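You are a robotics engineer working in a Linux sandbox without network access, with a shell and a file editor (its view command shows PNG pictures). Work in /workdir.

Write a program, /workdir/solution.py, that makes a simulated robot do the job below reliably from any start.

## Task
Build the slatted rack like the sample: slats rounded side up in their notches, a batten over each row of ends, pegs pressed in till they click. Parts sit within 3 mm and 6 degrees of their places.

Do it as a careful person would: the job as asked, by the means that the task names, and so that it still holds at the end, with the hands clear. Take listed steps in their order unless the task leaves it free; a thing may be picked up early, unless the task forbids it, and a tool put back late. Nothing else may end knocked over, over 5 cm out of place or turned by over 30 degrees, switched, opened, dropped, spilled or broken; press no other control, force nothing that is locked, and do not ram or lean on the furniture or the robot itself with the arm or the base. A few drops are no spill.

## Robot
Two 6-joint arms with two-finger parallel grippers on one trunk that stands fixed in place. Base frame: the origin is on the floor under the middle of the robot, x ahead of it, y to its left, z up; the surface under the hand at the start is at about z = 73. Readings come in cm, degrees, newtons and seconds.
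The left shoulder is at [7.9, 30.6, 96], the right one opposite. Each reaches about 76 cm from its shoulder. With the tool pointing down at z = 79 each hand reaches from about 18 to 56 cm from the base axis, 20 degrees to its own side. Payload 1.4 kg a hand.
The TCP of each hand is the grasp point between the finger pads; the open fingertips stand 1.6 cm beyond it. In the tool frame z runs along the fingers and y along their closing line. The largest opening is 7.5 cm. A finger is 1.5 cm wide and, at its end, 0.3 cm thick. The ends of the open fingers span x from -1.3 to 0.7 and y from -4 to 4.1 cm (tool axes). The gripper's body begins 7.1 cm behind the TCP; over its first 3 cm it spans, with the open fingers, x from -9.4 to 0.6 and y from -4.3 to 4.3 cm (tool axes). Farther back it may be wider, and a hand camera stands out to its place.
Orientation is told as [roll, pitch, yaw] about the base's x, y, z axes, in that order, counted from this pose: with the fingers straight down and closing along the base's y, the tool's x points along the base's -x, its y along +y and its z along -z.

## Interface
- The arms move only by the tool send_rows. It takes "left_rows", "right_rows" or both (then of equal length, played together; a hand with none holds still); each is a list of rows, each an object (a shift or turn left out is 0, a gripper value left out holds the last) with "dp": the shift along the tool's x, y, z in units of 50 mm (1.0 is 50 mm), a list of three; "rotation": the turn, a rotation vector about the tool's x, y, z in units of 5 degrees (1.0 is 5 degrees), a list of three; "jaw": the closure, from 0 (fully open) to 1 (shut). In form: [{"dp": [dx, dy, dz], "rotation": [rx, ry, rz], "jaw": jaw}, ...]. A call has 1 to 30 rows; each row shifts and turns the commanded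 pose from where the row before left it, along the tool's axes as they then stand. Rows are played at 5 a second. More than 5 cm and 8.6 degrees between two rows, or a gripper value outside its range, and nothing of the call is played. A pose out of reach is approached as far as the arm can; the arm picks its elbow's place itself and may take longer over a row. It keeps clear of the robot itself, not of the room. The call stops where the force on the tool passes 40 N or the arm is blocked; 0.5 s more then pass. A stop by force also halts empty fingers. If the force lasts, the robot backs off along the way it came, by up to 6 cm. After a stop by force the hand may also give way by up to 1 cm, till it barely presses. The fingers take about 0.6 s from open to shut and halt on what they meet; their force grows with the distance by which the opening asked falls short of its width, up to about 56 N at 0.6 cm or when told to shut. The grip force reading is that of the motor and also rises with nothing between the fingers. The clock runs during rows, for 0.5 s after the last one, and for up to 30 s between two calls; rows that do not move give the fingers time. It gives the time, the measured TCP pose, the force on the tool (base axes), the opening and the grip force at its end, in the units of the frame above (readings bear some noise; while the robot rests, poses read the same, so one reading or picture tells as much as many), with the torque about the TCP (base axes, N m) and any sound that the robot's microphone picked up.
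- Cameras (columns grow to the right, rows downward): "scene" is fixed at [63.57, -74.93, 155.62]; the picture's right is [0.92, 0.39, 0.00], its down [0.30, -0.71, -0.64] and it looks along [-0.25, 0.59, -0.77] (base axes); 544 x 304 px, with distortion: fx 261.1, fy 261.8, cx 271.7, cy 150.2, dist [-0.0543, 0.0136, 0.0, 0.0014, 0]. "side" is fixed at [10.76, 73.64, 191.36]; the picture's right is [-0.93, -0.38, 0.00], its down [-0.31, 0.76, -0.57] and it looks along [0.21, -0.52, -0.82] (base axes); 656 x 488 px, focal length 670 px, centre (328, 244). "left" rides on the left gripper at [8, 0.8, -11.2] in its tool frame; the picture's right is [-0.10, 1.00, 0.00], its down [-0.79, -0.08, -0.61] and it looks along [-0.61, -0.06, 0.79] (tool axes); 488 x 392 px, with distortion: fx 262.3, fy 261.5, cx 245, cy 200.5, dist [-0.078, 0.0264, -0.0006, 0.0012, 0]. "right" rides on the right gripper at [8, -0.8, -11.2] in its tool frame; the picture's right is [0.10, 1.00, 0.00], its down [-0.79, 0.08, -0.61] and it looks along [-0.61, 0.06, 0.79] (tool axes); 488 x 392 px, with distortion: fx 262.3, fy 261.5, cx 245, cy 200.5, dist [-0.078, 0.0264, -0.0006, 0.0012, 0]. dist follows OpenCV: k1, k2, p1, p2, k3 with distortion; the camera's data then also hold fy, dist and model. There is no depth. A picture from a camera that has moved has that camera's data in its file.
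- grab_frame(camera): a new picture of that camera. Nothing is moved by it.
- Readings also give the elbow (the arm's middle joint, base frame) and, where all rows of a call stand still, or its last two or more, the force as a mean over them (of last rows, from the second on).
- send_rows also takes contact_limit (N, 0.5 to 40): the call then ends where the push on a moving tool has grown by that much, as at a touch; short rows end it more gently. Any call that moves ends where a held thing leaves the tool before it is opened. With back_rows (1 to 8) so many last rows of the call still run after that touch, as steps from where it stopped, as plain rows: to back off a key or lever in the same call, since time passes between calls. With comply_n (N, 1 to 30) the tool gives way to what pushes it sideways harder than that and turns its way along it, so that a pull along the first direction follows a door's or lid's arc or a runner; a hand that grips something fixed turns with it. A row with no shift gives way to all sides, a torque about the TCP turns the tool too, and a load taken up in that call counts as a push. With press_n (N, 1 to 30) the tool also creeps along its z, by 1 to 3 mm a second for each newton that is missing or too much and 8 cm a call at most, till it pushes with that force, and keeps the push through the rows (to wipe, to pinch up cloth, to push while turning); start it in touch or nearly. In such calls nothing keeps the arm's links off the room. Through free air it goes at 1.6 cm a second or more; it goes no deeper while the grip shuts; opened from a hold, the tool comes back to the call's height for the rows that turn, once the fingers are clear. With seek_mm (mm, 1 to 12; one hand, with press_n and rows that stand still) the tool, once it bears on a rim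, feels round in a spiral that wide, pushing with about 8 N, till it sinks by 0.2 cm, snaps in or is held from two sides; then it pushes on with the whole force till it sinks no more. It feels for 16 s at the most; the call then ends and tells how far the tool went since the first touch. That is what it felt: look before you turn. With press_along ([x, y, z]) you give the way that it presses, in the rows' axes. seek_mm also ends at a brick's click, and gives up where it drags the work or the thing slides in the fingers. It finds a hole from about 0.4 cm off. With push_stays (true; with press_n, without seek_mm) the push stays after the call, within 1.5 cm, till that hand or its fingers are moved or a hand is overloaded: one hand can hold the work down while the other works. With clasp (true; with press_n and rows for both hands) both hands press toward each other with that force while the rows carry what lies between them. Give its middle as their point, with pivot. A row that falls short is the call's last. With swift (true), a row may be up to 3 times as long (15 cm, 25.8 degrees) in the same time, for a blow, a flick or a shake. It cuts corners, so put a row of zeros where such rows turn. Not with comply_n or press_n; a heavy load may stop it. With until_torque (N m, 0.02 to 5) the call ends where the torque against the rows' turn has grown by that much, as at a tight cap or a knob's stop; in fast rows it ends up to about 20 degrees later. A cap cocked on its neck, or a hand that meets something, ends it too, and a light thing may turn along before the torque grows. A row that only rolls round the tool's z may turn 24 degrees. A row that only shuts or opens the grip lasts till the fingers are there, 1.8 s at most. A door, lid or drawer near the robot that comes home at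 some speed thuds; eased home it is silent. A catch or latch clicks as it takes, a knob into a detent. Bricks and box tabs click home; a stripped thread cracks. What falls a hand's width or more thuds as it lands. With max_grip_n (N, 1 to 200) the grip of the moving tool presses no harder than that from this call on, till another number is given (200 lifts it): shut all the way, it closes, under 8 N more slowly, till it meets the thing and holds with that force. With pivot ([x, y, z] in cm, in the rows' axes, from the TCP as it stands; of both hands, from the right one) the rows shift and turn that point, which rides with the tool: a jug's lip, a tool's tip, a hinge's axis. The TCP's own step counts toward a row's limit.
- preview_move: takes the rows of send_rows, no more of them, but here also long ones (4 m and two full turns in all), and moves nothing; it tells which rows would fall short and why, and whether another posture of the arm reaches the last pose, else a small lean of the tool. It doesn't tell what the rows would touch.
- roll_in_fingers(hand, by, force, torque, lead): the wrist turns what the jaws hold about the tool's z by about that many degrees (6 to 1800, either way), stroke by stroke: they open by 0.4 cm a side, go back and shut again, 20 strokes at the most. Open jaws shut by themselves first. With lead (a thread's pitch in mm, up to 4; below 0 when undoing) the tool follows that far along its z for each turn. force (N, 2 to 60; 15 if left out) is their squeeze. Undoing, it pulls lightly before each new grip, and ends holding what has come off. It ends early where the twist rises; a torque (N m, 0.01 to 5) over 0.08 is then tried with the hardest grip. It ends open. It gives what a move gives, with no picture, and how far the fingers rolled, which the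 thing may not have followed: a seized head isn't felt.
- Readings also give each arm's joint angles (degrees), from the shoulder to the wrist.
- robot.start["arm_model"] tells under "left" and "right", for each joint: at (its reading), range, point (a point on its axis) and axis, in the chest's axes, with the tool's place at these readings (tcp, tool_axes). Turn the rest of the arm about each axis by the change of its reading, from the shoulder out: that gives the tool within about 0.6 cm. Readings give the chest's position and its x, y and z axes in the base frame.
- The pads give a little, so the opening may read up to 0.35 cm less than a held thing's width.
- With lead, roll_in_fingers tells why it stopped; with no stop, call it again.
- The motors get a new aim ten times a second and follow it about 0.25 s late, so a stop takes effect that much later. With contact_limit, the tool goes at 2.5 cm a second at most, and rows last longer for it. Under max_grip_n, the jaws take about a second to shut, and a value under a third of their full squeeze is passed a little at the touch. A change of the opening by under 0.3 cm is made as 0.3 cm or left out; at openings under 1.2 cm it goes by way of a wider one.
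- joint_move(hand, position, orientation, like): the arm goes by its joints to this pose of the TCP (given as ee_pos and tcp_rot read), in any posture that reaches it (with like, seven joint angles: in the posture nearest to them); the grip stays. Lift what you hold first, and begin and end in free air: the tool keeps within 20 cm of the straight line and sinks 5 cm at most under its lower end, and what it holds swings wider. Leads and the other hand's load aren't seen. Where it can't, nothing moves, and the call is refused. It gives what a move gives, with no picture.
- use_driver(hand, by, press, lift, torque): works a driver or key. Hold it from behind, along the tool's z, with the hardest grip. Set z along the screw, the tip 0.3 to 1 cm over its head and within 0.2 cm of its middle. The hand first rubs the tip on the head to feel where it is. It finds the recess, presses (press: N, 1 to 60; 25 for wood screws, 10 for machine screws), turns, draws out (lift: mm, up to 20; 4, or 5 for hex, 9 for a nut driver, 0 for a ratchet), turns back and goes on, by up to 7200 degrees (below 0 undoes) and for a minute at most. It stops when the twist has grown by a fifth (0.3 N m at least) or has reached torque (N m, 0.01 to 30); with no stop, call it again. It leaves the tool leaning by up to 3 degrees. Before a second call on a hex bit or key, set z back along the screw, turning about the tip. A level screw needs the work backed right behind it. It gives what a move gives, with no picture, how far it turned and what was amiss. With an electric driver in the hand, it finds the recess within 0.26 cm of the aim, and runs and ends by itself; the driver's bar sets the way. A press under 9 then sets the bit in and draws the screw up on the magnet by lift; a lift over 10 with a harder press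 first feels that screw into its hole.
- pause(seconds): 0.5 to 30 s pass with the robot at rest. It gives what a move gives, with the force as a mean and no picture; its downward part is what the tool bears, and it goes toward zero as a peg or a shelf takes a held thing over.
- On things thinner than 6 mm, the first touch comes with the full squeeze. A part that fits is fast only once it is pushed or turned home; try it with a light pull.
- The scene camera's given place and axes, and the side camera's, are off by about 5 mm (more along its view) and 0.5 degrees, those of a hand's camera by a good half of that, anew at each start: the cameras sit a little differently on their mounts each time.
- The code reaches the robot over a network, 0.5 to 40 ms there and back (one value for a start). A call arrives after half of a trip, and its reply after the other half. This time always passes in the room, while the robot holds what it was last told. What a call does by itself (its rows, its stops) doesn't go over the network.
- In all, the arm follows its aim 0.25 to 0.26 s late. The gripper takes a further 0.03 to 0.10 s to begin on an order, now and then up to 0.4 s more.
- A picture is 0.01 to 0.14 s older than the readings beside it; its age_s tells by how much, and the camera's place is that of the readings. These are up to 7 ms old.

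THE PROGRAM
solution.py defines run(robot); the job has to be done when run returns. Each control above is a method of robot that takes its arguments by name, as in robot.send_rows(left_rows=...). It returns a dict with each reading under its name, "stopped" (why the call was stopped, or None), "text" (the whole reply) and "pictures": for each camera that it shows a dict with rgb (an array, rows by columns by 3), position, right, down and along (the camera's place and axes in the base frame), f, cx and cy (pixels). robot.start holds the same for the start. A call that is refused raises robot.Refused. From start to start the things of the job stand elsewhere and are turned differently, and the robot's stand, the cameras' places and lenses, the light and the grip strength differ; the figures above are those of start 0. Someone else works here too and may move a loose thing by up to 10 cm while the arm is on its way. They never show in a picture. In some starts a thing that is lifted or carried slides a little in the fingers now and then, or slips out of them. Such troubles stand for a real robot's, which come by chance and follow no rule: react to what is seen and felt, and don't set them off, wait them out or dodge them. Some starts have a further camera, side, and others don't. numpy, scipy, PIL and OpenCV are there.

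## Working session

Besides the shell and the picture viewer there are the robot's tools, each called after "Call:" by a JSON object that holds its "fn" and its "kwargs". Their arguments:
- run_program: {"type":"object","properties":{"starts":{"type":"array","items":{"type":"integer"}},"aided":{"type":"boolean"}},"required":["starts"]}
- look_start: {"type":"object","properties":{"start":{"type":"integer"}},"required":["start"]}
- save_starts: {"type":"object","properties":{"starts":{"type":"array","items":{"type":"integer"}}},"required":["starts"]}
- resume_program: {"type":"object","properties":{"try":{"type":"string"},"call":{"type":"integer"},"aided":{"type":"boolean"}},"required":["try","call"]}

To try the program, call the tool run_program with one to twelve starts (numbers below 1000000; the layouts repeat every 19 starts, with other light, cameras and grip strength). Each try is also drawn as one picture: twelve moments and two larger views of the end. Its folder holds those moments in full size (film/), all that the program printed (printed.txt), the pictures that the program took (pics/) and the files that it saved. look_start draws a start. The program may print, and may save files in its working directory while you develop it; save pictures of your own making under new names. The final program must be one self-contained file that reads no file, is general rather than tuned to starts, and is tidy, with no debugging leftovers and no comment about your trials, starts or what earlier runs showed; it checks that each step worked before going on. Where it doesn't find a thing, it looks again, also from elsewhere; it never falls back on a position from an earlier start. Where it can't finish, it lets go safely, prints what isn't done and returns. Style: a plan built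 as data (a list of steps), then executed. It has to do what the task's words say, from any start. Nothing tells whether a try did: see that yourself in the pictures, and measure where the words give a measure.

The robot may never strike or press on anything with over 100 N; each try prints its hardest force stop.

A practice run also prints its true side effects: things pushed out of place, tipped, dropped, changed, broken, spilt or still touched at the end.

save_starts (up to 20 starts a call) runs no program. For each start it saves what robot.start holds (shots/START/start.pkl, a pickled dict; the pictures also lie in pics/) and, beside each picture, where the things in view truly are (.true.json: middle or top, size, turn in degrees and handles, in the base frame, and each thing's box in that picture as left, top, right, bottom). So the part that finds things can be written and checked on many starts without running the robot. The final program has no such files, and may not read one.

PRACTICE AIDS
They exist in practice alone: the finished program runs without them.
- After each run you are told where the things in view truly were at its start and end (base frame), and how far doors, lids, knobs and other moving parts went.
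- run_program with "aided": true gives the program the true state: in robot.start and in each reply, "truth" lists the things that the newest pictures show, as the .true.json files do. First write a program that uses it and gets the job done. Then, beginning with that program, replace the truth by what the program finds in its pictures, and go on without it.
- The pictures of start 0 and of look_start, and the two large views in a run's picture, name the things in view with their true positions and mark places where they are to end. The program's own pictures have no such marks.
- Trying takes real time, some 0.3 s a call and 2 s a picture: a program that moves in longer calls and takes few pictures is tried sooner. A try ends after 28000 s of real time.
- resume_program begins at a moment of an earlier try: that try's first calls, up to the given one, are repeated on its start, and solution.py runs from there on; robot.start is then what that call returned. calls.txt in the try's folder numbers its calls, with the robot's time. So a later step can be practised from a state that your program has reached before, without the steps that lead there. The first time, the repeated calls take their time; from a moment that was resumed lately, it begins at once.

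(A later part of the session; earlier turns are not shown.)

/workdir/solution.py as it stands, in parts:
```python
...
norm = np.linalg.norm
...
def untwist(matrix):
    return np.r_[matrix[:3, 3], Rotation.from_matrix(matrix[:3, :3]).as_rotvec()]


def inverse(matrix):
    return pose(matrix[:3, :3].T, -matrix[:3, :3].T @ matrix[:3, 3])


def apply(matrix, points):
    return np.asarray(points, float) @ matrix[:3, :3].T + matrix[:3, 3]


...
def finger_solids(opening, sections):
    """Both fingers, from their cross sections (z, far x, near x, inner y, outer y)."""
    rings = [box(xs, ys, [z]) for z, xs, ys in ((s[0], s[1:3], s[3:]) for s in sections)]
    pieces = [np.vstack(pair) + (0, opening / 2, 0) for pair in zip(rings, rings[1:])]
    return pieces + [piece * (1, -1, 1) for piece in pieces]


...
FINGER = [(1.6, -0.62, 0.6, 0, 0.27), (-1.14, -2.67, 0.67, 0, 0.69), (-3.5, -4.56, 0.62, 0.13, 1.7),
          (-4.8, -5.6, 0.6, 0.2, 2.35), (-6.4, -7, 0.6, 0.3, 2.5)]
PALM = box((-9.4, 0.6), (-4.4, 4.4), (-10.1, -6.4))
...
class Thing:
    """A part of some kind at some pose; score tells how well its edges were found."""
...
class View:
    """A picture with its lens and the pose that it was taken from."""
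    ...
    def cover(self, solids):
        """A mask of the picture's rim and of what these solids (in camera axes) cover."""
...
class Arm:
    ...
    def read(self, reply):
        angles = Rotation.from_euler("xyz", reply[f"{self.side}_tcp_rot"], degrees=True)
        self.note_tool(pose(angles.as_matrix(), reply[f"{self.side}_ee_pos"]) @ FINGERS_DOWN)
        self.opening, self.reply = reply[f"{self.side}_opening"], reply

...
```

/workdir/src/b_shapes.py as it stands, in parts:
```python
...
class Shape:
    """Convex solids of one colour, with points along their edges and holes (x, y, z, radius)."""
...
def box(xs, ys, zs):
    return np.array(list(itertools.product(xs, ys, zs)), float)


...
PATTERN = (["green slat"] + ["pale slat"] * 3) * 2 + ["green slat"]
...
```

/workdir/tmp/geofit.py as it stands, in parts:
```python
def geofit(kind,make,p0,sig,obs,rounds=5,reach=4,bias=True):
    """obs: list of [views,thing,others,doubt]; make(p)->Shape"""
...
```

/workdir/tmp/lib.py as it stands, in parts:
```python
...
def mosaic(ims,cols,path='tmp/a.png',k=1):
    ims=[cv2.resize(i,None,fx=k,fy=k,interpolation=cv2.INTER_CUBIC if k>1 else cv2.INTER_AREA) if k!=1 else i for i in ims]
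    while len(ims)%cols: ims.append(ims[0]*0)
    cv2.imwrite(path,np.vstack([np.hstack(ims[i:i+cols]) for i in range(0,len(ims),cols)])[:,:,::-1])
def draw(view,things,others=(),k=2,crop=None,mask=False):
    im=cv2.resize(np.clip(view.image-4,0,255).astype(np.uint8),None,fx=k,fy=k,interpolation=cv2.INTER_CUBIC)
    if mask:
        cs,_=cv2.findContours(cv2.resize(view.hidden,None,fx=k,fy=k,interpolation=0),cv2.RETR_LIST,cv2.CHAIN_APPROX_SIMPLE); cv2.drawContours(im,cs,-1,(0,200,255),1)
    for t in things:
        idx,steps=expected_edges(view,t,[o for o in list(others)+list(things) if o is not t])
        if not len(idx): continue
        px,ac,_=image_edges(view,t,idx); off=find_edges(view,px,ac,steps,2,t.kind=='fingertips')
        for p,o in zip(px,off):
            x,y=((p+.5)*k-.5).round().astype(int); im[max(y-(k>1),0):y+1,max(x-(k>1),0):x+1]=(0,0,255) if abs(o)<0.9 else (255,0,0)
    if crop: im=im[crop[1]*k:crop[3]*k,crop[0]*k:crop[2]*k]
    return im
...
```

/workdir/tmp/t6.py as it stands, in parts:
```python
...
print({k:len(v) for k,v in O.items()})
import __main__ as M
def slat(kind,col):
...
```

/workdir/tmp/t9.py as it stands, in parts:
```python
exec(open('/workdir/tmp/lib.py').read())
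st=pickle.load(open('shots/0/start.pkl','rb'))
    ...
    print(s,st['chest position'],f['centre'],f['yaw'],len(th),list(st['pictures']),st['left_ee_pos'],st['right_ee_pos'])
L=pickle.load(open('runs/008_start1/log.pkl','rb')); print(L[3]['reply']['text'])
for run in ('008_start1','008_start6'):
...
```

```bash
cd /workdir && wc -l src/*.py solution.py && cat > tmp/log.py <<'EOF'
"""python tmp/log.py RUN list FROM TO [tags] | show N N N ... [k=2 crop=..]"""
exec(open('/workdir/tmp/lib.py').read())
def note(*a,**k): pass
def load(run):
    d=sorted(glob.glob(f'runs/{run}*'))[0]; L=pickle.load(open(d+'/log.pkl','rb'))
    files=[f for f in sorted(glob.glob(d+'/pics/*.png'),key=lambda f:int(os.path.basename(f).split('_')[0])) if not os.path.basename(f).startswith('000_')]
    n=max(e['shot'] for e in L); return L,files[-n:] if n else []
def picture(f):
    j=json.load(open(f[:-4]+'.json')); j['rgb']=cv2.imread(f)[:,:,::-1].copy(); return j
def view_of(e,files):
    v=View(picture(files[e['number']-1]),e['view']); Mi=inverse(e['mount'])
    if e['kind']!='fingertips': v.hidden=v.cover([apply(Mi,s) for s in finger_solids(e['opening'],FINGER)+[PALM]])
    return v
def d6(a,b): return untwist(inverse(a)@b)*[1,1,1,57.3,57.3,57.3]
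def line(e):
    t=e['tag']
    if t=='fit': return f"fit {e['kind']} {e['score']:.2f} d{d6(e['guess'],e['pose'])} at {e['pose'][:3,3]}"
    if t=='send': return f"send {e['side']} {e['rows']} t{e['clock']} {e['tool'][:3,3]} o{e['opening']} F{e['force']} {e['text'] or ''}"
    if t=='reach': return f"reach {e['side']} miss{e['miss']} want{np.degrees(e['goal']-e['q0'])} lack{np.degrees(e['goal']-e['q'])} {'touch' if e['touching'] else ''}"
    if t in('look','start','stock'): return t
    return t+' '+' '.join(f"{k}={np.round(v,2).tolist() if isinstance(v,(np.ndarray,float)) else v}" for k,v in e.items() if k not in('tag','shot','grip','truth'))
if __name__=='__main__':
    L,files=load(sys.argv[1])
    if sys.argv[2]=='list':
        for e in L:
            if int(sys.argv[3])<=e['shot']<=int(sys.argv[4]) and (e['tag'] in sys.argv[5:] or (len(sys.argv)<6 and e['tag']!='look')): print(e['shot'],line(e))
    else:
        opt=dict(k=1,crop=None,cols=3); ims=[]
        for a in sys.argv[3:]:
            if '=' in a: opt[a.split('=')[0]]=eval(a.split('=')[1])
        for a in sys.argv[3:]:
            if '=' in a: continue
            es=[e for e in L if e['tag']=='fit' and e['number']==int(a)]; last={}
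            for e in es: last[e['kind']]=e
            if not es:
                im=cv2.resize(picture(files[int(a)-1])['rgb'],None,fx=opt['k'],fy=opt['k'],interpolation=cv2.INTER_CUBIC); c=opt['crop']; k=opt['k']
                ims.append(im[c[1]*k:c[3]*k,c[0]*k:c[2]*k] if c else im); continue
            v=view_of(es[0],files); things=[Thing(e['kind'],e['pose']) for e in last.values()]
            others=[Thing(k,p) for k,p in es[-1]['others'] if not any(k==t.kind and norm(p[:3,3]-t.centre)<1.5 for t in things)]
            im=draw(v,things,others,opt['k'],opt['crop'],True).copy(); cv2.putText(im,a,(5,20),0,.6,(255,255,255),2); ims.append(im)
        mosaic(ims,min(opt['cols'],len(ims)))
EOF
python tmp/log.py 009 list 17 40; python tmp/log.py 009 list 0 17 spotted; python tmp/log.py 009 show 17 18 19 20 21 22 2>&1 | tail -3
```

```text
    73 src/a_base.py
   138 src/b_shapes.py
   235 src/c_vision.py
   227 src/d_arm.py
   278 src/e_bench.py
   157 src/f_steps.py
    30 src/x_dev.py
  1148 solution.py
  2286 total
17 fit green slat 1.00 d[-0.05 -0.11 -0.12 -0.    0.41 -0.07] at [ 45.64 -50.34  72.97]
17 send right 3 t73.3 [ 41.18 -51.15  76.99] o3.34 F[-0.9, 0.3, 0.4] 
17 reach right miss[-0.02 -0.05 -0.02] want[ 0.02  3.14  0.81 -4.14  0.15 -0.01] lack[ 0.21 -0.03  0.01  0.03  0.04  0.02] 
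18 fit green slat 0.90 d[ 0.03 -0.03  0.06 -0.07 -0.   -0.11] at [ 45.68 -50.36  73.03]
18 send right 7 t75.3 [ 41.31 -50.98  75.32] o3.34 F[-0.2, 1.3, 0.6] 
18 reach right miss[ 0.07  0.13 -0.04] want[ 0.23  2.4   0.54 -3.02  0.05  0.17] lack[-0.25 -0.06 -0.03  0.14  0.1  -0.45] 
18 send right 3 t76.4 [ 41.16 -51.04  74.77] o3.34 F[0.0, 0.3, 2.5] 
18 reach right miss[-0.08  0.07 -0.09] want[-0.25  0.67  0.12 -0.73  0.1  -0.45] lack[ 0.03 -0.11 -0.01 -0.12 -0.17 -0.11] touch
18 send right 3 t77.7 [ 41.21 -51.16  74.77] o1.87 F[0.8, 0.3, 2.1] 
18 send right 9 t80.0 [ 41.22 -51.14  79.17] o1.87 F[0.0, 1.3, -2.2] 
18 reach right miss[ 0.01  0.02 -0.1 ] want[ 0.12 -6.11 -2.04  8.16  0.    0.  ] lack[-0.08 -0.19  0.08  0.   -0.02 -0.07] 
19 fit green slat 0.83 d[ 0.    0.02  0.01 -0.13 -0.02 -0.29] at [ 45.69 -50.42  77.46]
19 send right 27 t86.1 [ 46.51 -20.19  79.42] o1.87 F[0.9, -0.7, -0.5] 
19 reach right miss[-0.08 -0.18 -0.2 ] want[47.14 -1.09  1.37 -5.48 18.53 51.67] lack[ 0.1  -0.31  0.08 -0.19  0.14  0.42] 
20 fit frame 0.44 d[ 0.02  0.05 -0.1   0.19  0.15  0.01] at [50.75 -6.37 73.01]
20 fit green slat 0.80 d[-0.03 -0.01  0.04  0.05  0.04  0.05] at [ 50.98 -20.01  77.73]
20 steer miss=[[-0.2, -0.24, 1.42], [-0.2, -0.18, 1.31]]
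20 send right 9 t88.5 [ 46.62 -19.79  78.12] o1.87 F[0.2, -0.3, 0.1] 
20 reach right miss[-0.04  0.18  0.08] want[ 0.01  1.95  0.65 -2.99 -0.15  0.41] lack[-0.35  0.07  0.12 -0.23  0.09  0.11] 
20 send right 3 t89.6 [ 46.54 -20.04  77.97] o1.87 F[-1.1, 0.1, 0.7] 
20 reach right miss[-0.12 -0.07 -0.07] want[-0.35  0.07  0.12 -0.23  0.09  0.11] lack[ 0.08  0.   -0.17 -0.05 -0.28 -0.15] 
20 send right 6 t91.4 [ 46.93 -20.    78.14] o1.87 F[-0.8, 0.4, -0.9] 
20 reach right miss[ 0.27 -0.03  0.1 ] want[ 0.08  0.   -0.17 -0.05 -0.28 -0.15] lack[ 0.25 -0.03  0.24  0.25  0.01  0.14] 
20 send right 5 t92.9 [ 46.44 -19.99  77.95] o1.87 F[1.7, -0.6, -1.0] 
20 reach right miss[-0.22 -0.02 -0.09] want[ 0.25 -0.03  0.24  0.25  0.01  0.14] lack[-0.18  0.04 -0.24 -0.18 -0.07 -0.21] 
21 fit frame 0.34 d[-0.04  0.01  0.    0.08  0.09  0.07] at [50.7  -6.36 73.02]
21 fit green slat 0.46 d[-0.01 -0.    0.01 -0.04  0.01 -0.02] at [ 50.92 -19.85  76.27]
21 steer miss=[[-0.23, -0.0, -0.04], [-0.23, -0.11, -0.13]]
21 send right 3 t94.2 [ 46.77 -19.92  78.09] o1.87 F[-0.8, -0.6, 0.1] 
21 reach right miss[0.12 0.05 0.07] want[-0.27  0.08 -0.23 -0.23 -0.36 -0.36] lack[ 0.08  0.01  0.14  0.07 -0.03  0.03] 
21 send right 3 t95.3 [ 46.4  -20.05  77.91] o1.87 F[0.8, 1.0, -1.4] 
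21 reach right miss[-0.26 -0.07 -0.1 ] want[ 0.08  0.01  0.14  0.07 -0.03  0.03] lack[ 0.12  0.08 -0.36 -0.11 -0.05 -0.06] 
21 send right 3 t96.4 [ 46.78 -19.96  78.05] o1.87 F[-2.8, -0.7, -0.4] 
21 reach right miss[0.13 0.01 0.03] want[ 0.12  0.08 -0.36 -0.11 -0.05 -0.06] lack[ 0.05 -0.11  0.26 -0.04 -0.09  0.09] 
21 send right 3 t97.5 [ 46.71 -19.92  78.08] o1.87 F[1.8, 0.8, -1.3] 
21 reach right miss[0.06 0.05 0.06] want[ 0.05 -0.11  0.26 -0.04 -0.09  0.09] lack[ 0.14  0.12 -0.09  0.23  0.19  0.09] 
22 fit frame 0.33 d[ 0.05 -0.04  0.04  0.1  -0.06 -0.05] at [50.75 -6.4  73.06]
22 fit green slat 0.61 d[ 0.02  0.   -0.02 -0.11 -0.02  0.05] at [ 51.21 -19.74  76.42]
22 steer miss=[[0.03, 0.06, 0.03], [0.03, 0.11, 0.06]]
22 send right 8 t99.8 [ 47.03 -19.95  77.3 ] o1.87 F[0.1, 0.6, 1.4] 
22 reach right miss[0.36 0.06 0.52] want[-0.03  1.77  0.63 -2.32 -0.09  0.09] lack[ 0.22  0.56  0.32 -0.09  0.13 -0.  ] touch
23 fit frame 0.41 d[-0.04 -0.03 -0.12 -0.02  0.08 -0.04] at [50.71 -6.43 72.94]
23 fit green slat 0.48 d[-0.03 -0.01  0.07 -0.11 -0.58  0.08] at [ 51.52 -19.81  75.76]
23 peck miss=[[0.38, 0.05, 0.94], [0.38, 0.02, 1.39]]
23 send right 9 t102.3 [ 46.67 -20.09  77.79] o1.87 F[-0.4, 0.2, -1.0] 
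23 reach right miss[-0.01 -0.05 -0.13] want[ 0.01 -0.59 -1.05  3.03 -0.23 -0.06] lack[ 0.23 -0.17 -0.06  0.18  0.11  0.09] 
24 fit frame 0.52 d[ 0.05  0.02  0.12 -0.02 -0.04 -0.03] at [50.76 -6.41 73.07]
24 fit green slat 0.55 d[ 0.05 -0.02  0.09 -0.14 -0.99 -0.19] at [ 51.17 -19.97  76.24]
24 steer miss=[[-0.01, -0.09, -0.29], [-0.01, -0.18, -0.02]]
24 send right 5 t104.0 [ 46.76 -20.01  78.11] o1.87 F[-1.1, -0.3, -1.1] 
24 reach right miss[0.08 0.   0.08] want[ 0.03  0.26 -1.26  1.73 -0.45 -0.17] lack[ 0.05  0.07  0.08  0.01 -0.09  0.13] 
24 send right 3 t105.1 [ 46.62 -20.02  78.04] o1.87 F[0.3, 0.5, -0.4] 
24 reach right miss[-0.06 -0.    0.01] want[ 0.05  0.07  0.08  0.01 -0.09  0.13] lack[ 0.11  0.03 -0.01 -0.16 -0.03 -0.12] 
25 fit frame 0.32 d[-0.04 -0.   -0.09  0.07  0.06  0.08] at [50.72 -6.42 72.98]
25 fit green slat 0.36 d[-0.08 -0.02  0.08 -0.    0.21  0.07] at [ 51.04 -19.91  76.49]
25 steer miss=[[-0.13, -0.02, 0.25], [-0.13, -0.09, 0.14]]
25 send right 2 t106.3 [ 46.76 -20.06  77.86] o1.87 F[0.7, 0.3, 0.7] 
25 reach right miss[ 0.01 -0.05  0.02] want[ 0.05  0.27  0.24 -0.91 -0.2  -0.19] lack[ 0.17 -0.04  0.15 -0.21 -0.08 -0.05] 
26 fit frame 0.40 d[ 0.01 -0.01 -0.   -0.07  0.03  0.  ] at [50.73 -6.42 72.98]
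26 fit green slat 0.48 d[-0.14 -0.02  0.11  0.15  0.39  0.09] at [ 51.07 -19.98  76.43]
26 steer miss=[[-0.11, -0.1, 0.2], [-0.11, -0.16, 0.06]]
26 send right 2 t107.3 [ 46.93 -20.04  77.73] o1.87 F[-0.5, -0.4, 0.2] 
26 reach right miss[ 0.06 -0.06  0.02] want[ 0.28  0.17  0.26 -0.85  0.1  -0.03] lack[0.02 0.   0.05 0.01 0.06 0.01] 
26 send right 3 t108.4 [ 46.9  -19.96  77.79] o1.87 F[0.7, -0.1, 0.4] 
26 reach right miss[0.02 0.01 0.08] want[0.02 0.   0.05 0.01 0.06 0.01] lack[-0.23  0.07  0.09 -0.15 -0.25 -0.04] 
27 fit frame 0.33 d[-0.01  0.06  0.02 -0.03 -0.07  0.06] at [50.72 -6.37 73.  ]
27 fit green slat 0.61 d[ 0.19  0.03 -0.15 -0.1  -0.69 -0.17] at [ 51.39 -19.83  76.23]
27 steer miss=[[0.22, 0.01, -0.2], [0.22, -0.09, 0.01]]
27 send right 5 t110.2 [ 46.85 -19.9   77.96] o1.87 F[1.0, 0.8, -0.9] 
27 reach right miss[0.15 0.07 0.02] want[-0.26 -0.16 -0.25  0.99 -0.6  -0.26] lack[ 0.17  0.02 -0.06  0.47  0.26  0.17] 
27 send right 3 t111.3 [ 46.72 -19.92  77.96] o1.87 F[-2.6, -1.3, -0.9] 
27 reach right miss[0.01 0.05 0.03] want[ 0.17  0.02 -0.06  0.47  0.26  0.17] lack[-0.2  -0.02  0.14 -0.16 -0.13 -0.29] 
27 send right 6 t113.0 [ 47.2  -19.9   77.33] o1.87 F[-1.0, -0.3, 2.2] 
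27 reach right miss[0.5  0.06 0.67] want[-0.19  1.67  0.75 -2.46 -0.12 -0.28] lack[ 0.16  0.77  0.29  0.13 -0.07  0.21] touch
28 fit frame 0.37 d[-0.05 -0.03 -0.03  0.1   0.08  0.  ] at [50.67 -6.39 72.97]
28 fit green slat 0.43 d[-0.07 -0.01  0.1   0.02 -0.5   0.06] at [ 51.62 -19.76  75.97]
28 peck miss=[[0.49, 0.03, 1.08], [0.48, 0.06, 1.64]]
28 send right 10 t115.7 [ 46.87 -20.    77.79] o1.87 F[0.7, 0.1, -1.0] 
28 reach right miss[ 0.11 -0.01 -0.03] want[-0.01 -0.28 -1.09  3.09 -0.41  0.1 ] lack[ 0.14 -0.07 -0.    0.32 -0.07  0.03] 
29 fit frame 0.41 d[ 0.05  0.01  0.1   0.02 -0.03 -0.06] at [50.72 -6.39 73.06]
29 fit green slat 0.58 d[ 0.12  0.02 -0.04  0.03 -0.75 -0.06] at [ 51.36 -19.85  76.23]
29 steer miss=[[0.2, -0.02, -0.29], [0.19, -0.06, 0.02]]
29 send right 6 t117.6 [ 46.71 -20.04  77.94] o1.87 F[-1.8, -1.3, 0.3] 
29 reach right miss[ 0.02 -0.03 -0.07] want[ 0.03  0.05 -0.85  1.72 -0.34 -0.08] lack[ 0.1  -0.01 -0.2   0.36 -0.19 -0.01] 
30 fit frame 0.38 d[-0.02 -0.   -0.05 -0.01  0.07 -0.02] at [50.7  -6.39 73.01]
30 fit green slat 0.53 d[-0.01 -0.01  0.03  0.06 -0.15 -0.05] at [ 51.17 -19.89  76.34]
30 steer miss=[[0.02, -0.05, -0.02], [0.02, -0.1, 0.08]]
30 send right 5 t119.3 [ 47.16 -19.89  77.31] o1.87 F[-1.2, -0.2, 1.9] 
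30 reach right miss[0.49 0.1  0.63] want[ 0.09  1.85  0.23 -1.79 -0.23 -0.1 ] lack[-0.12  0.93 -0.16  0.72 -0.13  0.09] touch
31 fit frame 0.49 d[-0.03  0.02 -0.06  0.02 -0.05  0.1 ] at [50.67 -6.37 72.95]
31 fit green slat 0.56 d[-0.02  0.03 -0.07 -0.04 -0.04  0.17] at [ 51.62 -19.71  75.76]
31 peck miss=[[0.49, 0.07, 0.95], [0.49, 0.07, 1.42]]
31 send right 10 t122.0 [ 46.61 -20.02  77.86] o1.87 F[-1.1, 0.0, -1.5] 
31 reach right miss[-0.08 -0.02 -0.09] want[-0.22 -0.64 -0.79  2.87 -0.31  0.01] lack[ 0.12 -0.17  0.11 -0.25  0.04  0.12] 
32 fit frame 0.29 d[ 0.09 -0.02  0.09  0.01 -0.08 -0.08] at [50.76 -6.39 73.04]
16 spotted kind=batten x=35.2 y=-5.2 yaw=-90 likelihood=0.8728198409080505 score=0.95
16 spotted kind=batten x=30.8 y=-4.8 yaw=-90 likelihood=0.861625611782074 score=0.99
16 spotted kind=batten x=35.2 y=-26.4 yaw=88 likelihood=0.5036821961402893 score=0.12
16 spotted kind=batten x=31.6 y=-26.0 yaw=-86 likelihood=0.421653687953949 score=0.16
16 spotted kind=green slat x=45.6 y=-50.2 yaw=9 likelihood=0.8411112427711487 score=0.56
16 spotted kind=green slat x=59.7 y=-40.3 yaw=9 likelihood=0.7786708474159241 score=1.0
16 spotted kind=green slat x=51.6 y=22.1 yaw=0 likelihood=0.7376468181610107 score=0.9
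16 spotted kind=green slat x=55.8 y=-48.4 yaw=9 likelihood=0.3441409468650818 score=0.05
16 spotted kind=green slat x=41.1 y=22.1 yaw=0 likelihood=0.324773371219635 score=0.13
16 spotted kind=green slat x=35.4 y=-52.0 yaw=9 likelihood=0.3153612017631531 score=0.37
16 spotted kind=pale slat x=56.7 y=-30.7 yaw=-3 likelihood=0.8153690695762634 score=0.96
16 spotted kind=pale slat x=47.1 y=-26.8 yaw=0 likelihood=0.797721266746521 score=1.0
16 spotted kind=pale slat x=44.7 y=35.9 yaw=-6 likelihood=0.7749435305595398 score=1.0
16 spotted kind=pale slat x=54.6 y=31.1 yaw=3 likelihood=0.7217270135879517 score=1.0
16 spotted kind=pale slat x=52.8 y=15.5 yaw=6 likelihood=0.7159958481788635 score=1.0
16 spotted kind=pale slat x=33.6 y=22.4 yaw=48 likelihood=0.6115067601203918 score=0.88
16 spotted kind=pale slat x=35.7 y=-36.4 yaw=-90 likelihood=0.4574904143810272 score=0.48
16 spotted kind=pale slat x=24.9 y=50.9 yaw=-90 likelihood=0.44816797971725464 score=0.0
16 spotted kind=pale slat x=32.1 y=-36.1 yaw=-90 likelihood=0.4052601456642151 score=0.3
16 spotted kind=pale slat x=25.2 y=61.4 yaw=-90 likelihood=0.4009091556072235 score=0.0
16 spotted kind=pale slat x=75.6 y=66.5 yaw=0 likelihood=0.3688178062438965 score=0.16
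16 spotted kind=pale slat x=66.9 y=-4.3 yaw=78 likelihood=0.36157727241516113 score=0.23
16 spotted kind=peg x=26.6 y=-10.6 yaw=105 likelihood=0.8401598930358887 score=0.88
16 spotted kind=peg x=43.4 y=-41.6 yaw=300 likelihood=0.8284127116203308 score=0.62
16 spotted kind=peg x=40.2 y=-36.0 yaw=60 likelihood=0.8047364354133606 score=0.82
16 spotted kind=peg x=27.2 y=-20.8 yaw=165 likelihood=0.7820936441421509 score=0.6
16 spotted kind=peg x=35.2 y=-43.2 yaw=180 likelihood=0.5967839956283569 score=0.43
16 spotted kind=peg x=24.8 y=42.4 yaw=90 likelihood=0.5361974835395813 score=0.21
16 spotted kind=peg x=32.2 y=-28.4 yaw=15 likelihood=0.5271120667457581 score=0.39
16 spotted kind=peg x=31.8 y=68.0 yaw=30 likelihood=0.4781229794025421 score=0.03
```

```bash
cd /workdir && python tmp/log.py 009 show 22 23 k=2 cols=2 "crop=(40,0,440,300)"
```

```text
(no output)
```

View /workdir/tmp/a.png

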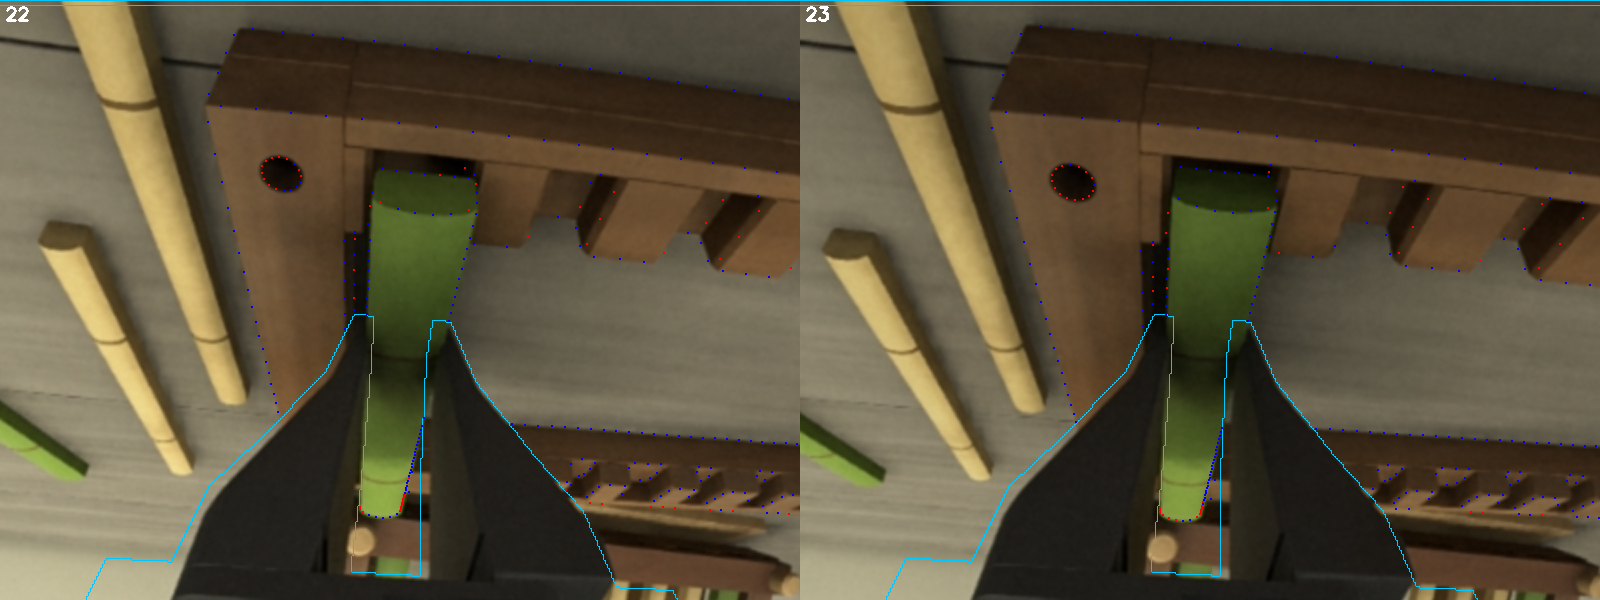

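```bash
cd /workdir && cat tmp/geofit.py; cat tmp/t6.py | head -40
```

```text
def geofit(kind,make,p0,sig,obs,rounds=5,reach=4,bias=True):
    """obs: list of [views,thing,others,doubt]; make(p)->Shape"""
    p=np.array(p0,float); p0=p.copy(); sig=np.array(sig,float)
    for it in range(rounds):
        sh=SHAPES[kind]=make(p); V=sh.corners; nh=16*len(sh.holes); P=sh.points[:len(sh.points)-nh]
        W=np.zeros((len(P),len(V)))
        for n,(x,t) in enumerate(zip(P,sh.tangents)):
            d=V-x; s=d@t; on=norm(d-s[:,None]*t,axis=1)<1e-6
            a=np.flatnonzero(on&(s<0)); b=np.flatnonzero(on&(s>0)); a=a[s[a].argmax()]; b=b[s[b].argmin()]
            W[n,a]=s[b]/(s[b]-s[a]); W[n,b]=1-W[n,a]
        dP=[]
        for e in np.eye(len(p)):
            s2=make(p+1e-4*e); dP.append(np.vstack([W@(s2.corners-V),(s2.points[len(s2.points)-nh:]-sh.points[len(P):]).reshape(-1,3)]))
        A=np.diag(sig**-2.); g=-A@(p-p0); sc=[];res=[]
        for o in obs:
            views,th,others,doubt=o[:4]
            if len(o)==4: o.append(th.pose)
            t=fit(views,Thing(kind,o[4]),others,doubt,reach); sc.append(t.score)
            prior=np.diag((np.array(doubt)*np.repeat([1,np.pi/180],3))**-2.); J=[];r=[]
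            for v in views:
                idx,steps=expected_edges(v,t,others)
                if not len(idx): continue
                px,ac,_=image_edges(v,t,idx); off=find_edges(v,px,ac,steps,3,kind=='fingertips'); C=inverse(v.pose)@t.pose; X=sh.points[idx]
                mv=[v.pixels(apply(C@twist(1e-4*e),X)) for e in np.eye(6)]+[v.pixels(apply(C,X+d[idx])) for d in dP]
                ok=np.isfinite(off); J.append((((np.array(mv)-px)*ac).sum(2).T/1e-4)[ok]); r.append(off[ok])
            if not J: continue
            J=np.vstack(J); r=np.concatenate(r); w=1/(1+(r/.8)**2); H=J.T*w@J; b=J.T*w@r; res.append(r)
            H[:6,:6]+=prior; b[:6]-=prior@untwist(inverse(o[4])@t.pose)
            K=H[6:,:6]@np.linalg.inv(H[:6,:6]); A+=H[6:,6:]-K@H[:6,6:]; g+=b[6:]-K@b[:6]; o[1]=t
        p=p+np.linalg.solve(A,g)
        print(kind,'score',np.percentile(sc,[10,50,90]),'res',np.median(abs(np.concatenate(res))).round(2),np.round(p,3).tolist())
    print('  sd',np.sqrt(np.diag(np.linalg.inv(A))).round(3).tolist()); SHAPES[kind]=make(p)
    return p
exec(open('/workdir/tmp/t4.py').read().split("if __name__")[0]); exec(open('tmp/geofit.py').read())
GAMMA=float(sys.argv[1])
found=pickle.load(open('tmp/found.pkl','rb')); O={k:[] for k in SHAPES}
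for run,items in found.items():
    V,fr,TT=load(run); things=[Thing(*i) for i in items]; C=[]
    for v in V[4:8]+V[12:]:
        t=fit([v],fr,things[1:],(.3,.3,.3,1,1,1),4)
        if t.score>.6: v.pose=fr.pose@inverse(t.pose)@v.pose; C.append(v); O['frame'].append([[v],fr,things[1:],(.3,.3,.3,1,1,1)])
    for th in things[1:]:
        for v in C:
            X=apply(inverse(v.pose)@th.pose,th.shape.points); s=v.shows(X)
            if s.mean()>(.95 if th.kind=='peg' else .4) and norm(X[s],axis=1).min()<(30 if th.kind=='peg' else 24):
                g=th.pose.copy()
                if th.kind!='peg': g=shift(*g[:2,3],fr.centre[2])@turn('z',heading(g))
                else: g[2,3]=fr.centre[2]+.95
                oth=[o for o in things if o is not th]; d=(1,1,.05,.2,6 if th.kind=='peg' else .2,5)
                t=fit([v],Thing(th.kind,g),oth,d,10)
                if t.score>.4:
                    g[:2,3]=t.centre[:2]; g=g@turn('z',heading(t.pose)-heading(g)) if th.kind!='peg' else g; O[th.kind].append([[v],Thing(th.kind,g),oth,d])
print({k:len(v) for k,v in O.items()})
import __main__ as M
def slat(kind,col):
    def mk(p):
        M.SLAT_HALF,M.SLAT_TOP=p[0],p[1]; return slat_shape(p[2],col,p[3])
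    geofit(kind,mk,[9.3,1.2,WIDTH[kind],.85],[.05,.1,.1,.2],O[kind],3)
slat('green slat',(120,150,55)); slat('pale slat',(215,195,130))
def mkb(p):
    M.BATTEN_HALF,M.BATTEN_TOP,M.HOLE_Y=p[:3]; WIDTH['batten']=p[3]; return batten_shape(p[4])
geofit('batten',mkb,[17.6,1.1,16.3,2.4,.47],[.05,.1,.1,.1,.1],O['batten'],3)

ims=[]
for o in sorted(O['pale slat'],key=lambda o:o[1].score)[:6]:
    v=o[0][0]; X=apply(inverse(v.pose)@o[1].pose,o[1].shape.points); c=v.pixels(X[v.shows(X)]).mean(0).astype(int).clip(80,400)
    ims.append(draw(v,[o[1]],o[2],3,(c[0]-80,c[1]-80,c[0]+80,c[1]+80))); print(round(o[1].score,2),end='; ')
mosaic(ims,3)

print(np.percentile([fit(o[0],o[1],o[2],o[3],4).score for o in O['frame']],[10,50,90]))
```

```bash
cd /workdir && cat > tmp/g1.py <<'EOF'
exec(open('/workdir/tmp/log.py').read().split("if __name__")[0]); exec(open('tmp/geofit.py').read())
obs=[]
for run in sys.argv[1:]:
    L,files=load(run); last={}
    for e in L:
        if e['tag']=='fit' and e['kind']=='frame' and e['number']>8 and e['score']>.25: last[e['number']]=e
    es=list(last.values()); es=es[::max(1,len(es)//25)]
    for e in es: obs.append([[view_of(e,files)],Thing('frame',e['pose']),[Thing(*o) for o in e['others']],(.3,.3,.3,1,1,1)])
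def mk(p):
    half_x,half_y,top,floor,pitch,rail,wall,bar,hg,hp,hx,hy,hr=p
    NY=(np.arange(9)-4)*pitch; halves=np.array([hg if 'green' in k else hp for k in PATTERN]); solids=[]
    for s in (-1, 1):
        solids.append(box((-half_x, half_x), (s * bar, s * half_y), (0, top)))
        solids.append(box((s * rail, s * half_x), (-bar, bar), (0, floor)))
        solids.append(box((s * wall, s * half_x), (-bar, bar), (floor, top)))
        for tooth in zip(np.r_[-bar, NY + halves], np.r_[NY - halves, bar]):
            solids.append(box((s * rail, s * wall), tooth, (floor, top)))
    return Shape(solids,(150,105,68),[(x,y,top,hr) for x in(-hx,hx) for y in(-hy,hy)],gap=.5)
print(len(obs))
geofit('frame',mk,[10,17.6,3,1.73,3.354,7.2,9.41,15,1.07,.72,8.6,16.3,.41],[.01,.01,.1,.2,.05,.1,.1,.1,.1,.1,.1,.1,.1],obs,5)
mosaic([draw(o[0][0],[o[1]],o[2],2,(40,0,440,300)) for o in (obs[0],obs[-1])],2)
EOF
python tmp/g1.py 009
```

```text
21
frame score [0.32 0.44 0.82] res 0.24 [9.994, 17.602, 3.008, 1.748, 3.359, 7.192, 9.423, 15.027, 1.096, 0.749, 8.594, 16.313, 0.45]
frame score [0.52 0.56 0.88] res 0.17 [9.994, 17.602, 3.005, 1.739, 3.362, 7.187, 9.428, 15.037, 1.114, 0.769, 8.595, 16.317, 0.453]
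frame score [0.54 0.57 0.88] res 0.17 [9.994, 17.602, 3.004, 1.731, 3.363, 7.184, 9.43, 15.04, 1.125, 0.781, 8.597, 16.319, 0.453]
frame score [0.54 0.57 0.89] res 0.17 [9.994, 17.602, 3.004, 1.727, 3.364, 7.182, 9.43, 15.041, 1.131, 0.787, 8.597, 16.32, 0.452]
frame score [0.53 0.57 0.9 ] res 0.17 [9.994, 17.602, 3.004, 1.724, 3.364, 7.181, 9.43, 15.041, 1.135, 0.79, 8.598, 16.321, 0.452]
  sd [0.006, 0.009, 0.005, 0.006, 0.002, 0.005, 0.008, 0.009, 0.006, 0.003, 0.008, 0.009, 0.003]
```

View /workdir/tmp/a.png

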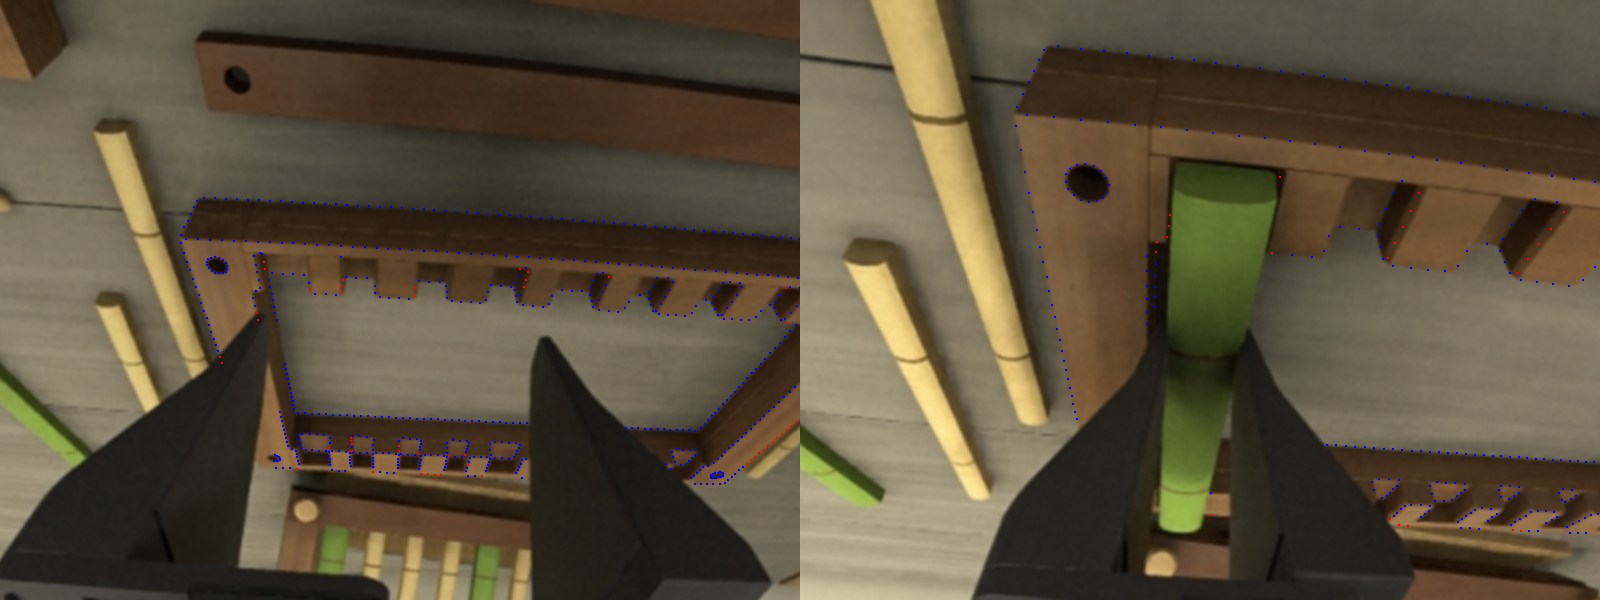

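```bash
cd /workdir && python - <<'EOF'
exec(open('/workdir/tmp/log.py').read().split("if __name__")[0])
L,files=load('009')
a=picture(files[31])['rgb'][60:160,230:470].astype(float); b=picture(files[9])['rgb'][60:160,130:370].astype(float)
f=lambda x:(255*(x/160).clip(0,1)**.7).astype(np.uint8)
mosaic([f(a),f(b)],1,k=6)
EOF
```

```text
(no output)
```

View /workdir/tmp/a.png

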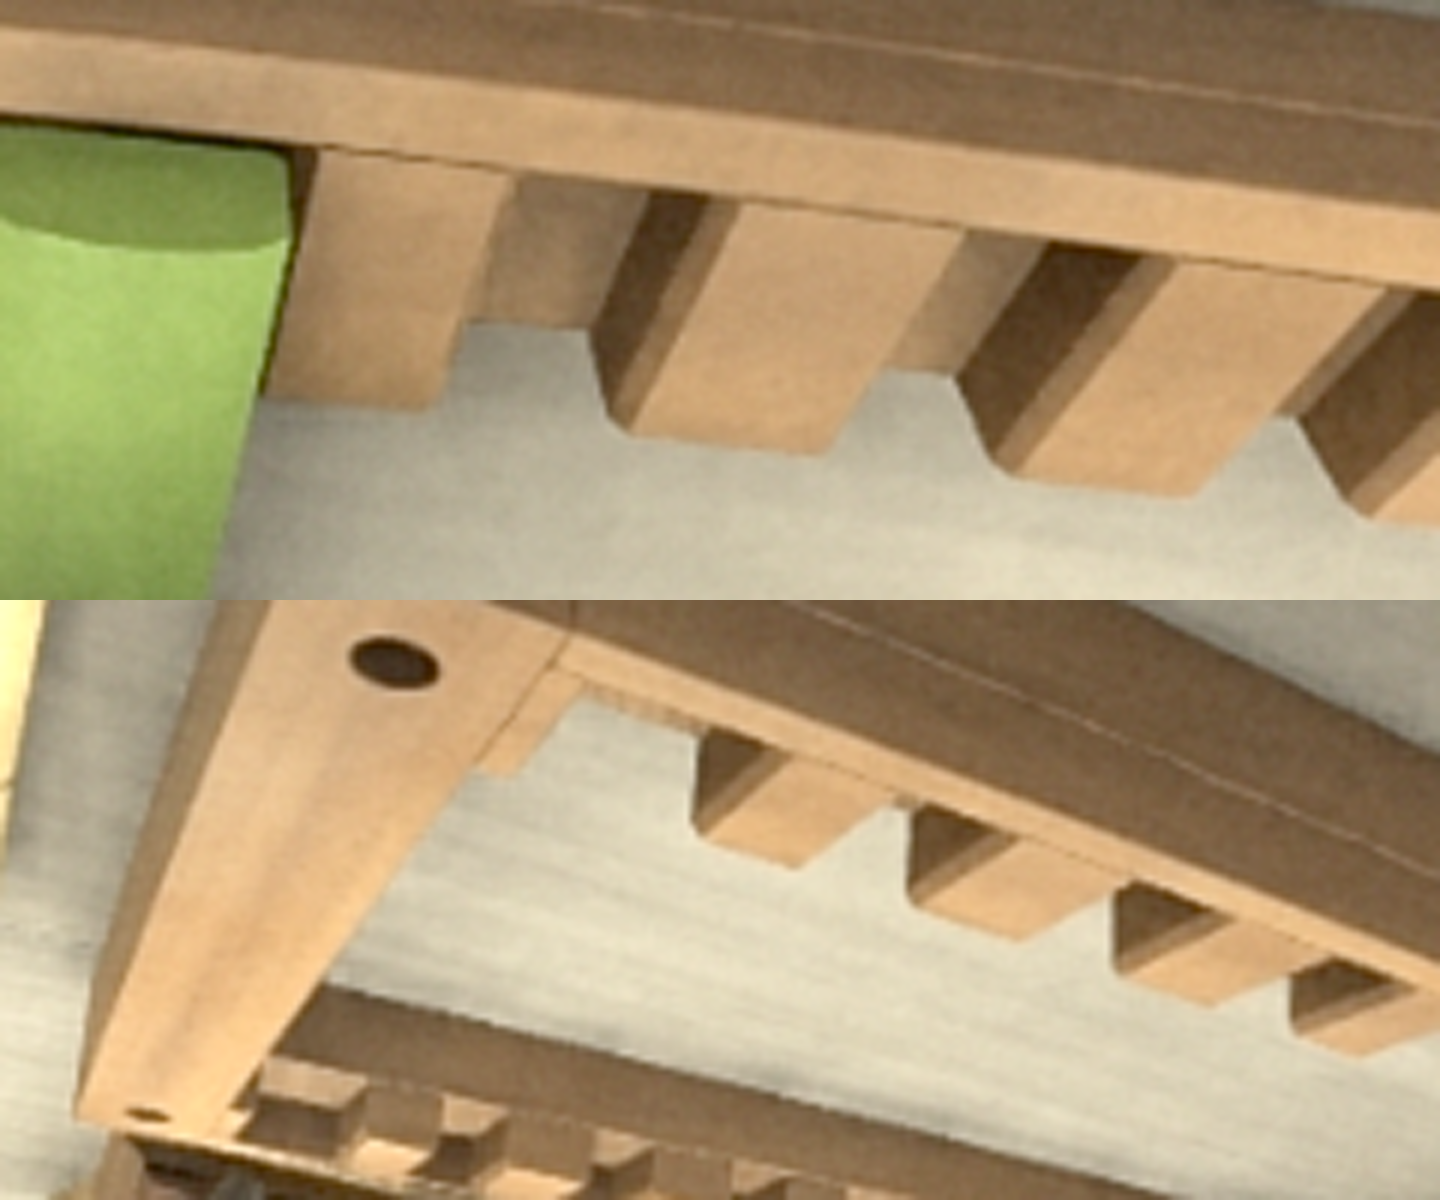

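```bash
cd /workdir && python - <<'EOF'
s=open('tmp/g1.py').read()
s=s.replace("hx,hy,hr=p","hx,hy,hr,cw,ch=p").replace("""            solids.append(box((s * rail, s * wall), tooth, (floor, top)))""","""            solids.append(np.vstack([box((s * rail, s * wall), tooth, (floor, top-ch)),box((s * rail, s * wall), (tooth[0]+cw*(tooth[0]>-bar),tooth[1]-cw*(tooth[1]<bar)), [top])]))""")
s=s.replace("1.07,.72,8.6,16.3,.41]","1.08,.73,8.6,16.3,.45,.15,.17]").replace(".1,.1,.1],obs",".1,.1,.1,.1,.1],obs")
open('tmp/g1.py','w').write(s)
EOF
python tmp/g1.py 009
```

```text
21
frame score [0.63 0.81 0.9 ] res 0.19 [9.99, 17.605, 2.999, 1.751, 3.358, 7.195, 9.426, 15.036, 1.072, 0.722, 8.594, 16.324, 0.452, 0.126, 0.172]
frame score [0.67 0.87 0.92] res 0.15 [9.989, 17.606, 2.999, 1.752, 3.358, 7.193, 9.427, 15.045, 1.071, 0.72, 8.593, 16.327, 0.452, 0.124, 0.176]
frame score [0.68 0.87 0.92] res 0.15 [9.989, 17.606, 2.998, 1.752, 3.358, 7.193, 9.427, 15.047, 1.071, 0.72, 8.593, 16.327, 0.452, 0.123, 0.177]
frame score [0.68 0.87 0.92] res 0.15 [9.989, 17.606, 2.998, 1.752, 3.359, 7.193, 9.427, 15.047, 1.07, 0.72, 8.593, 16.328, 0.452, 0.121, 0.178]
frame score [0.68 0.87 0.92] res 0.15 [9.989, 17.606, 2.998, 1.751, 3.359, 7.193, 9.427, 15.047, 1.071, 0.721, 8.593, 16.327, 0.452, 0.119, 0.178]
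  sd [0.006, 0.009, 0.005, 0.006, 0.002, 0.005, 0.008, 0.009, 0.006, 0.004, 0.008, 0.009, 0.003, 0.009, 0.005]
```

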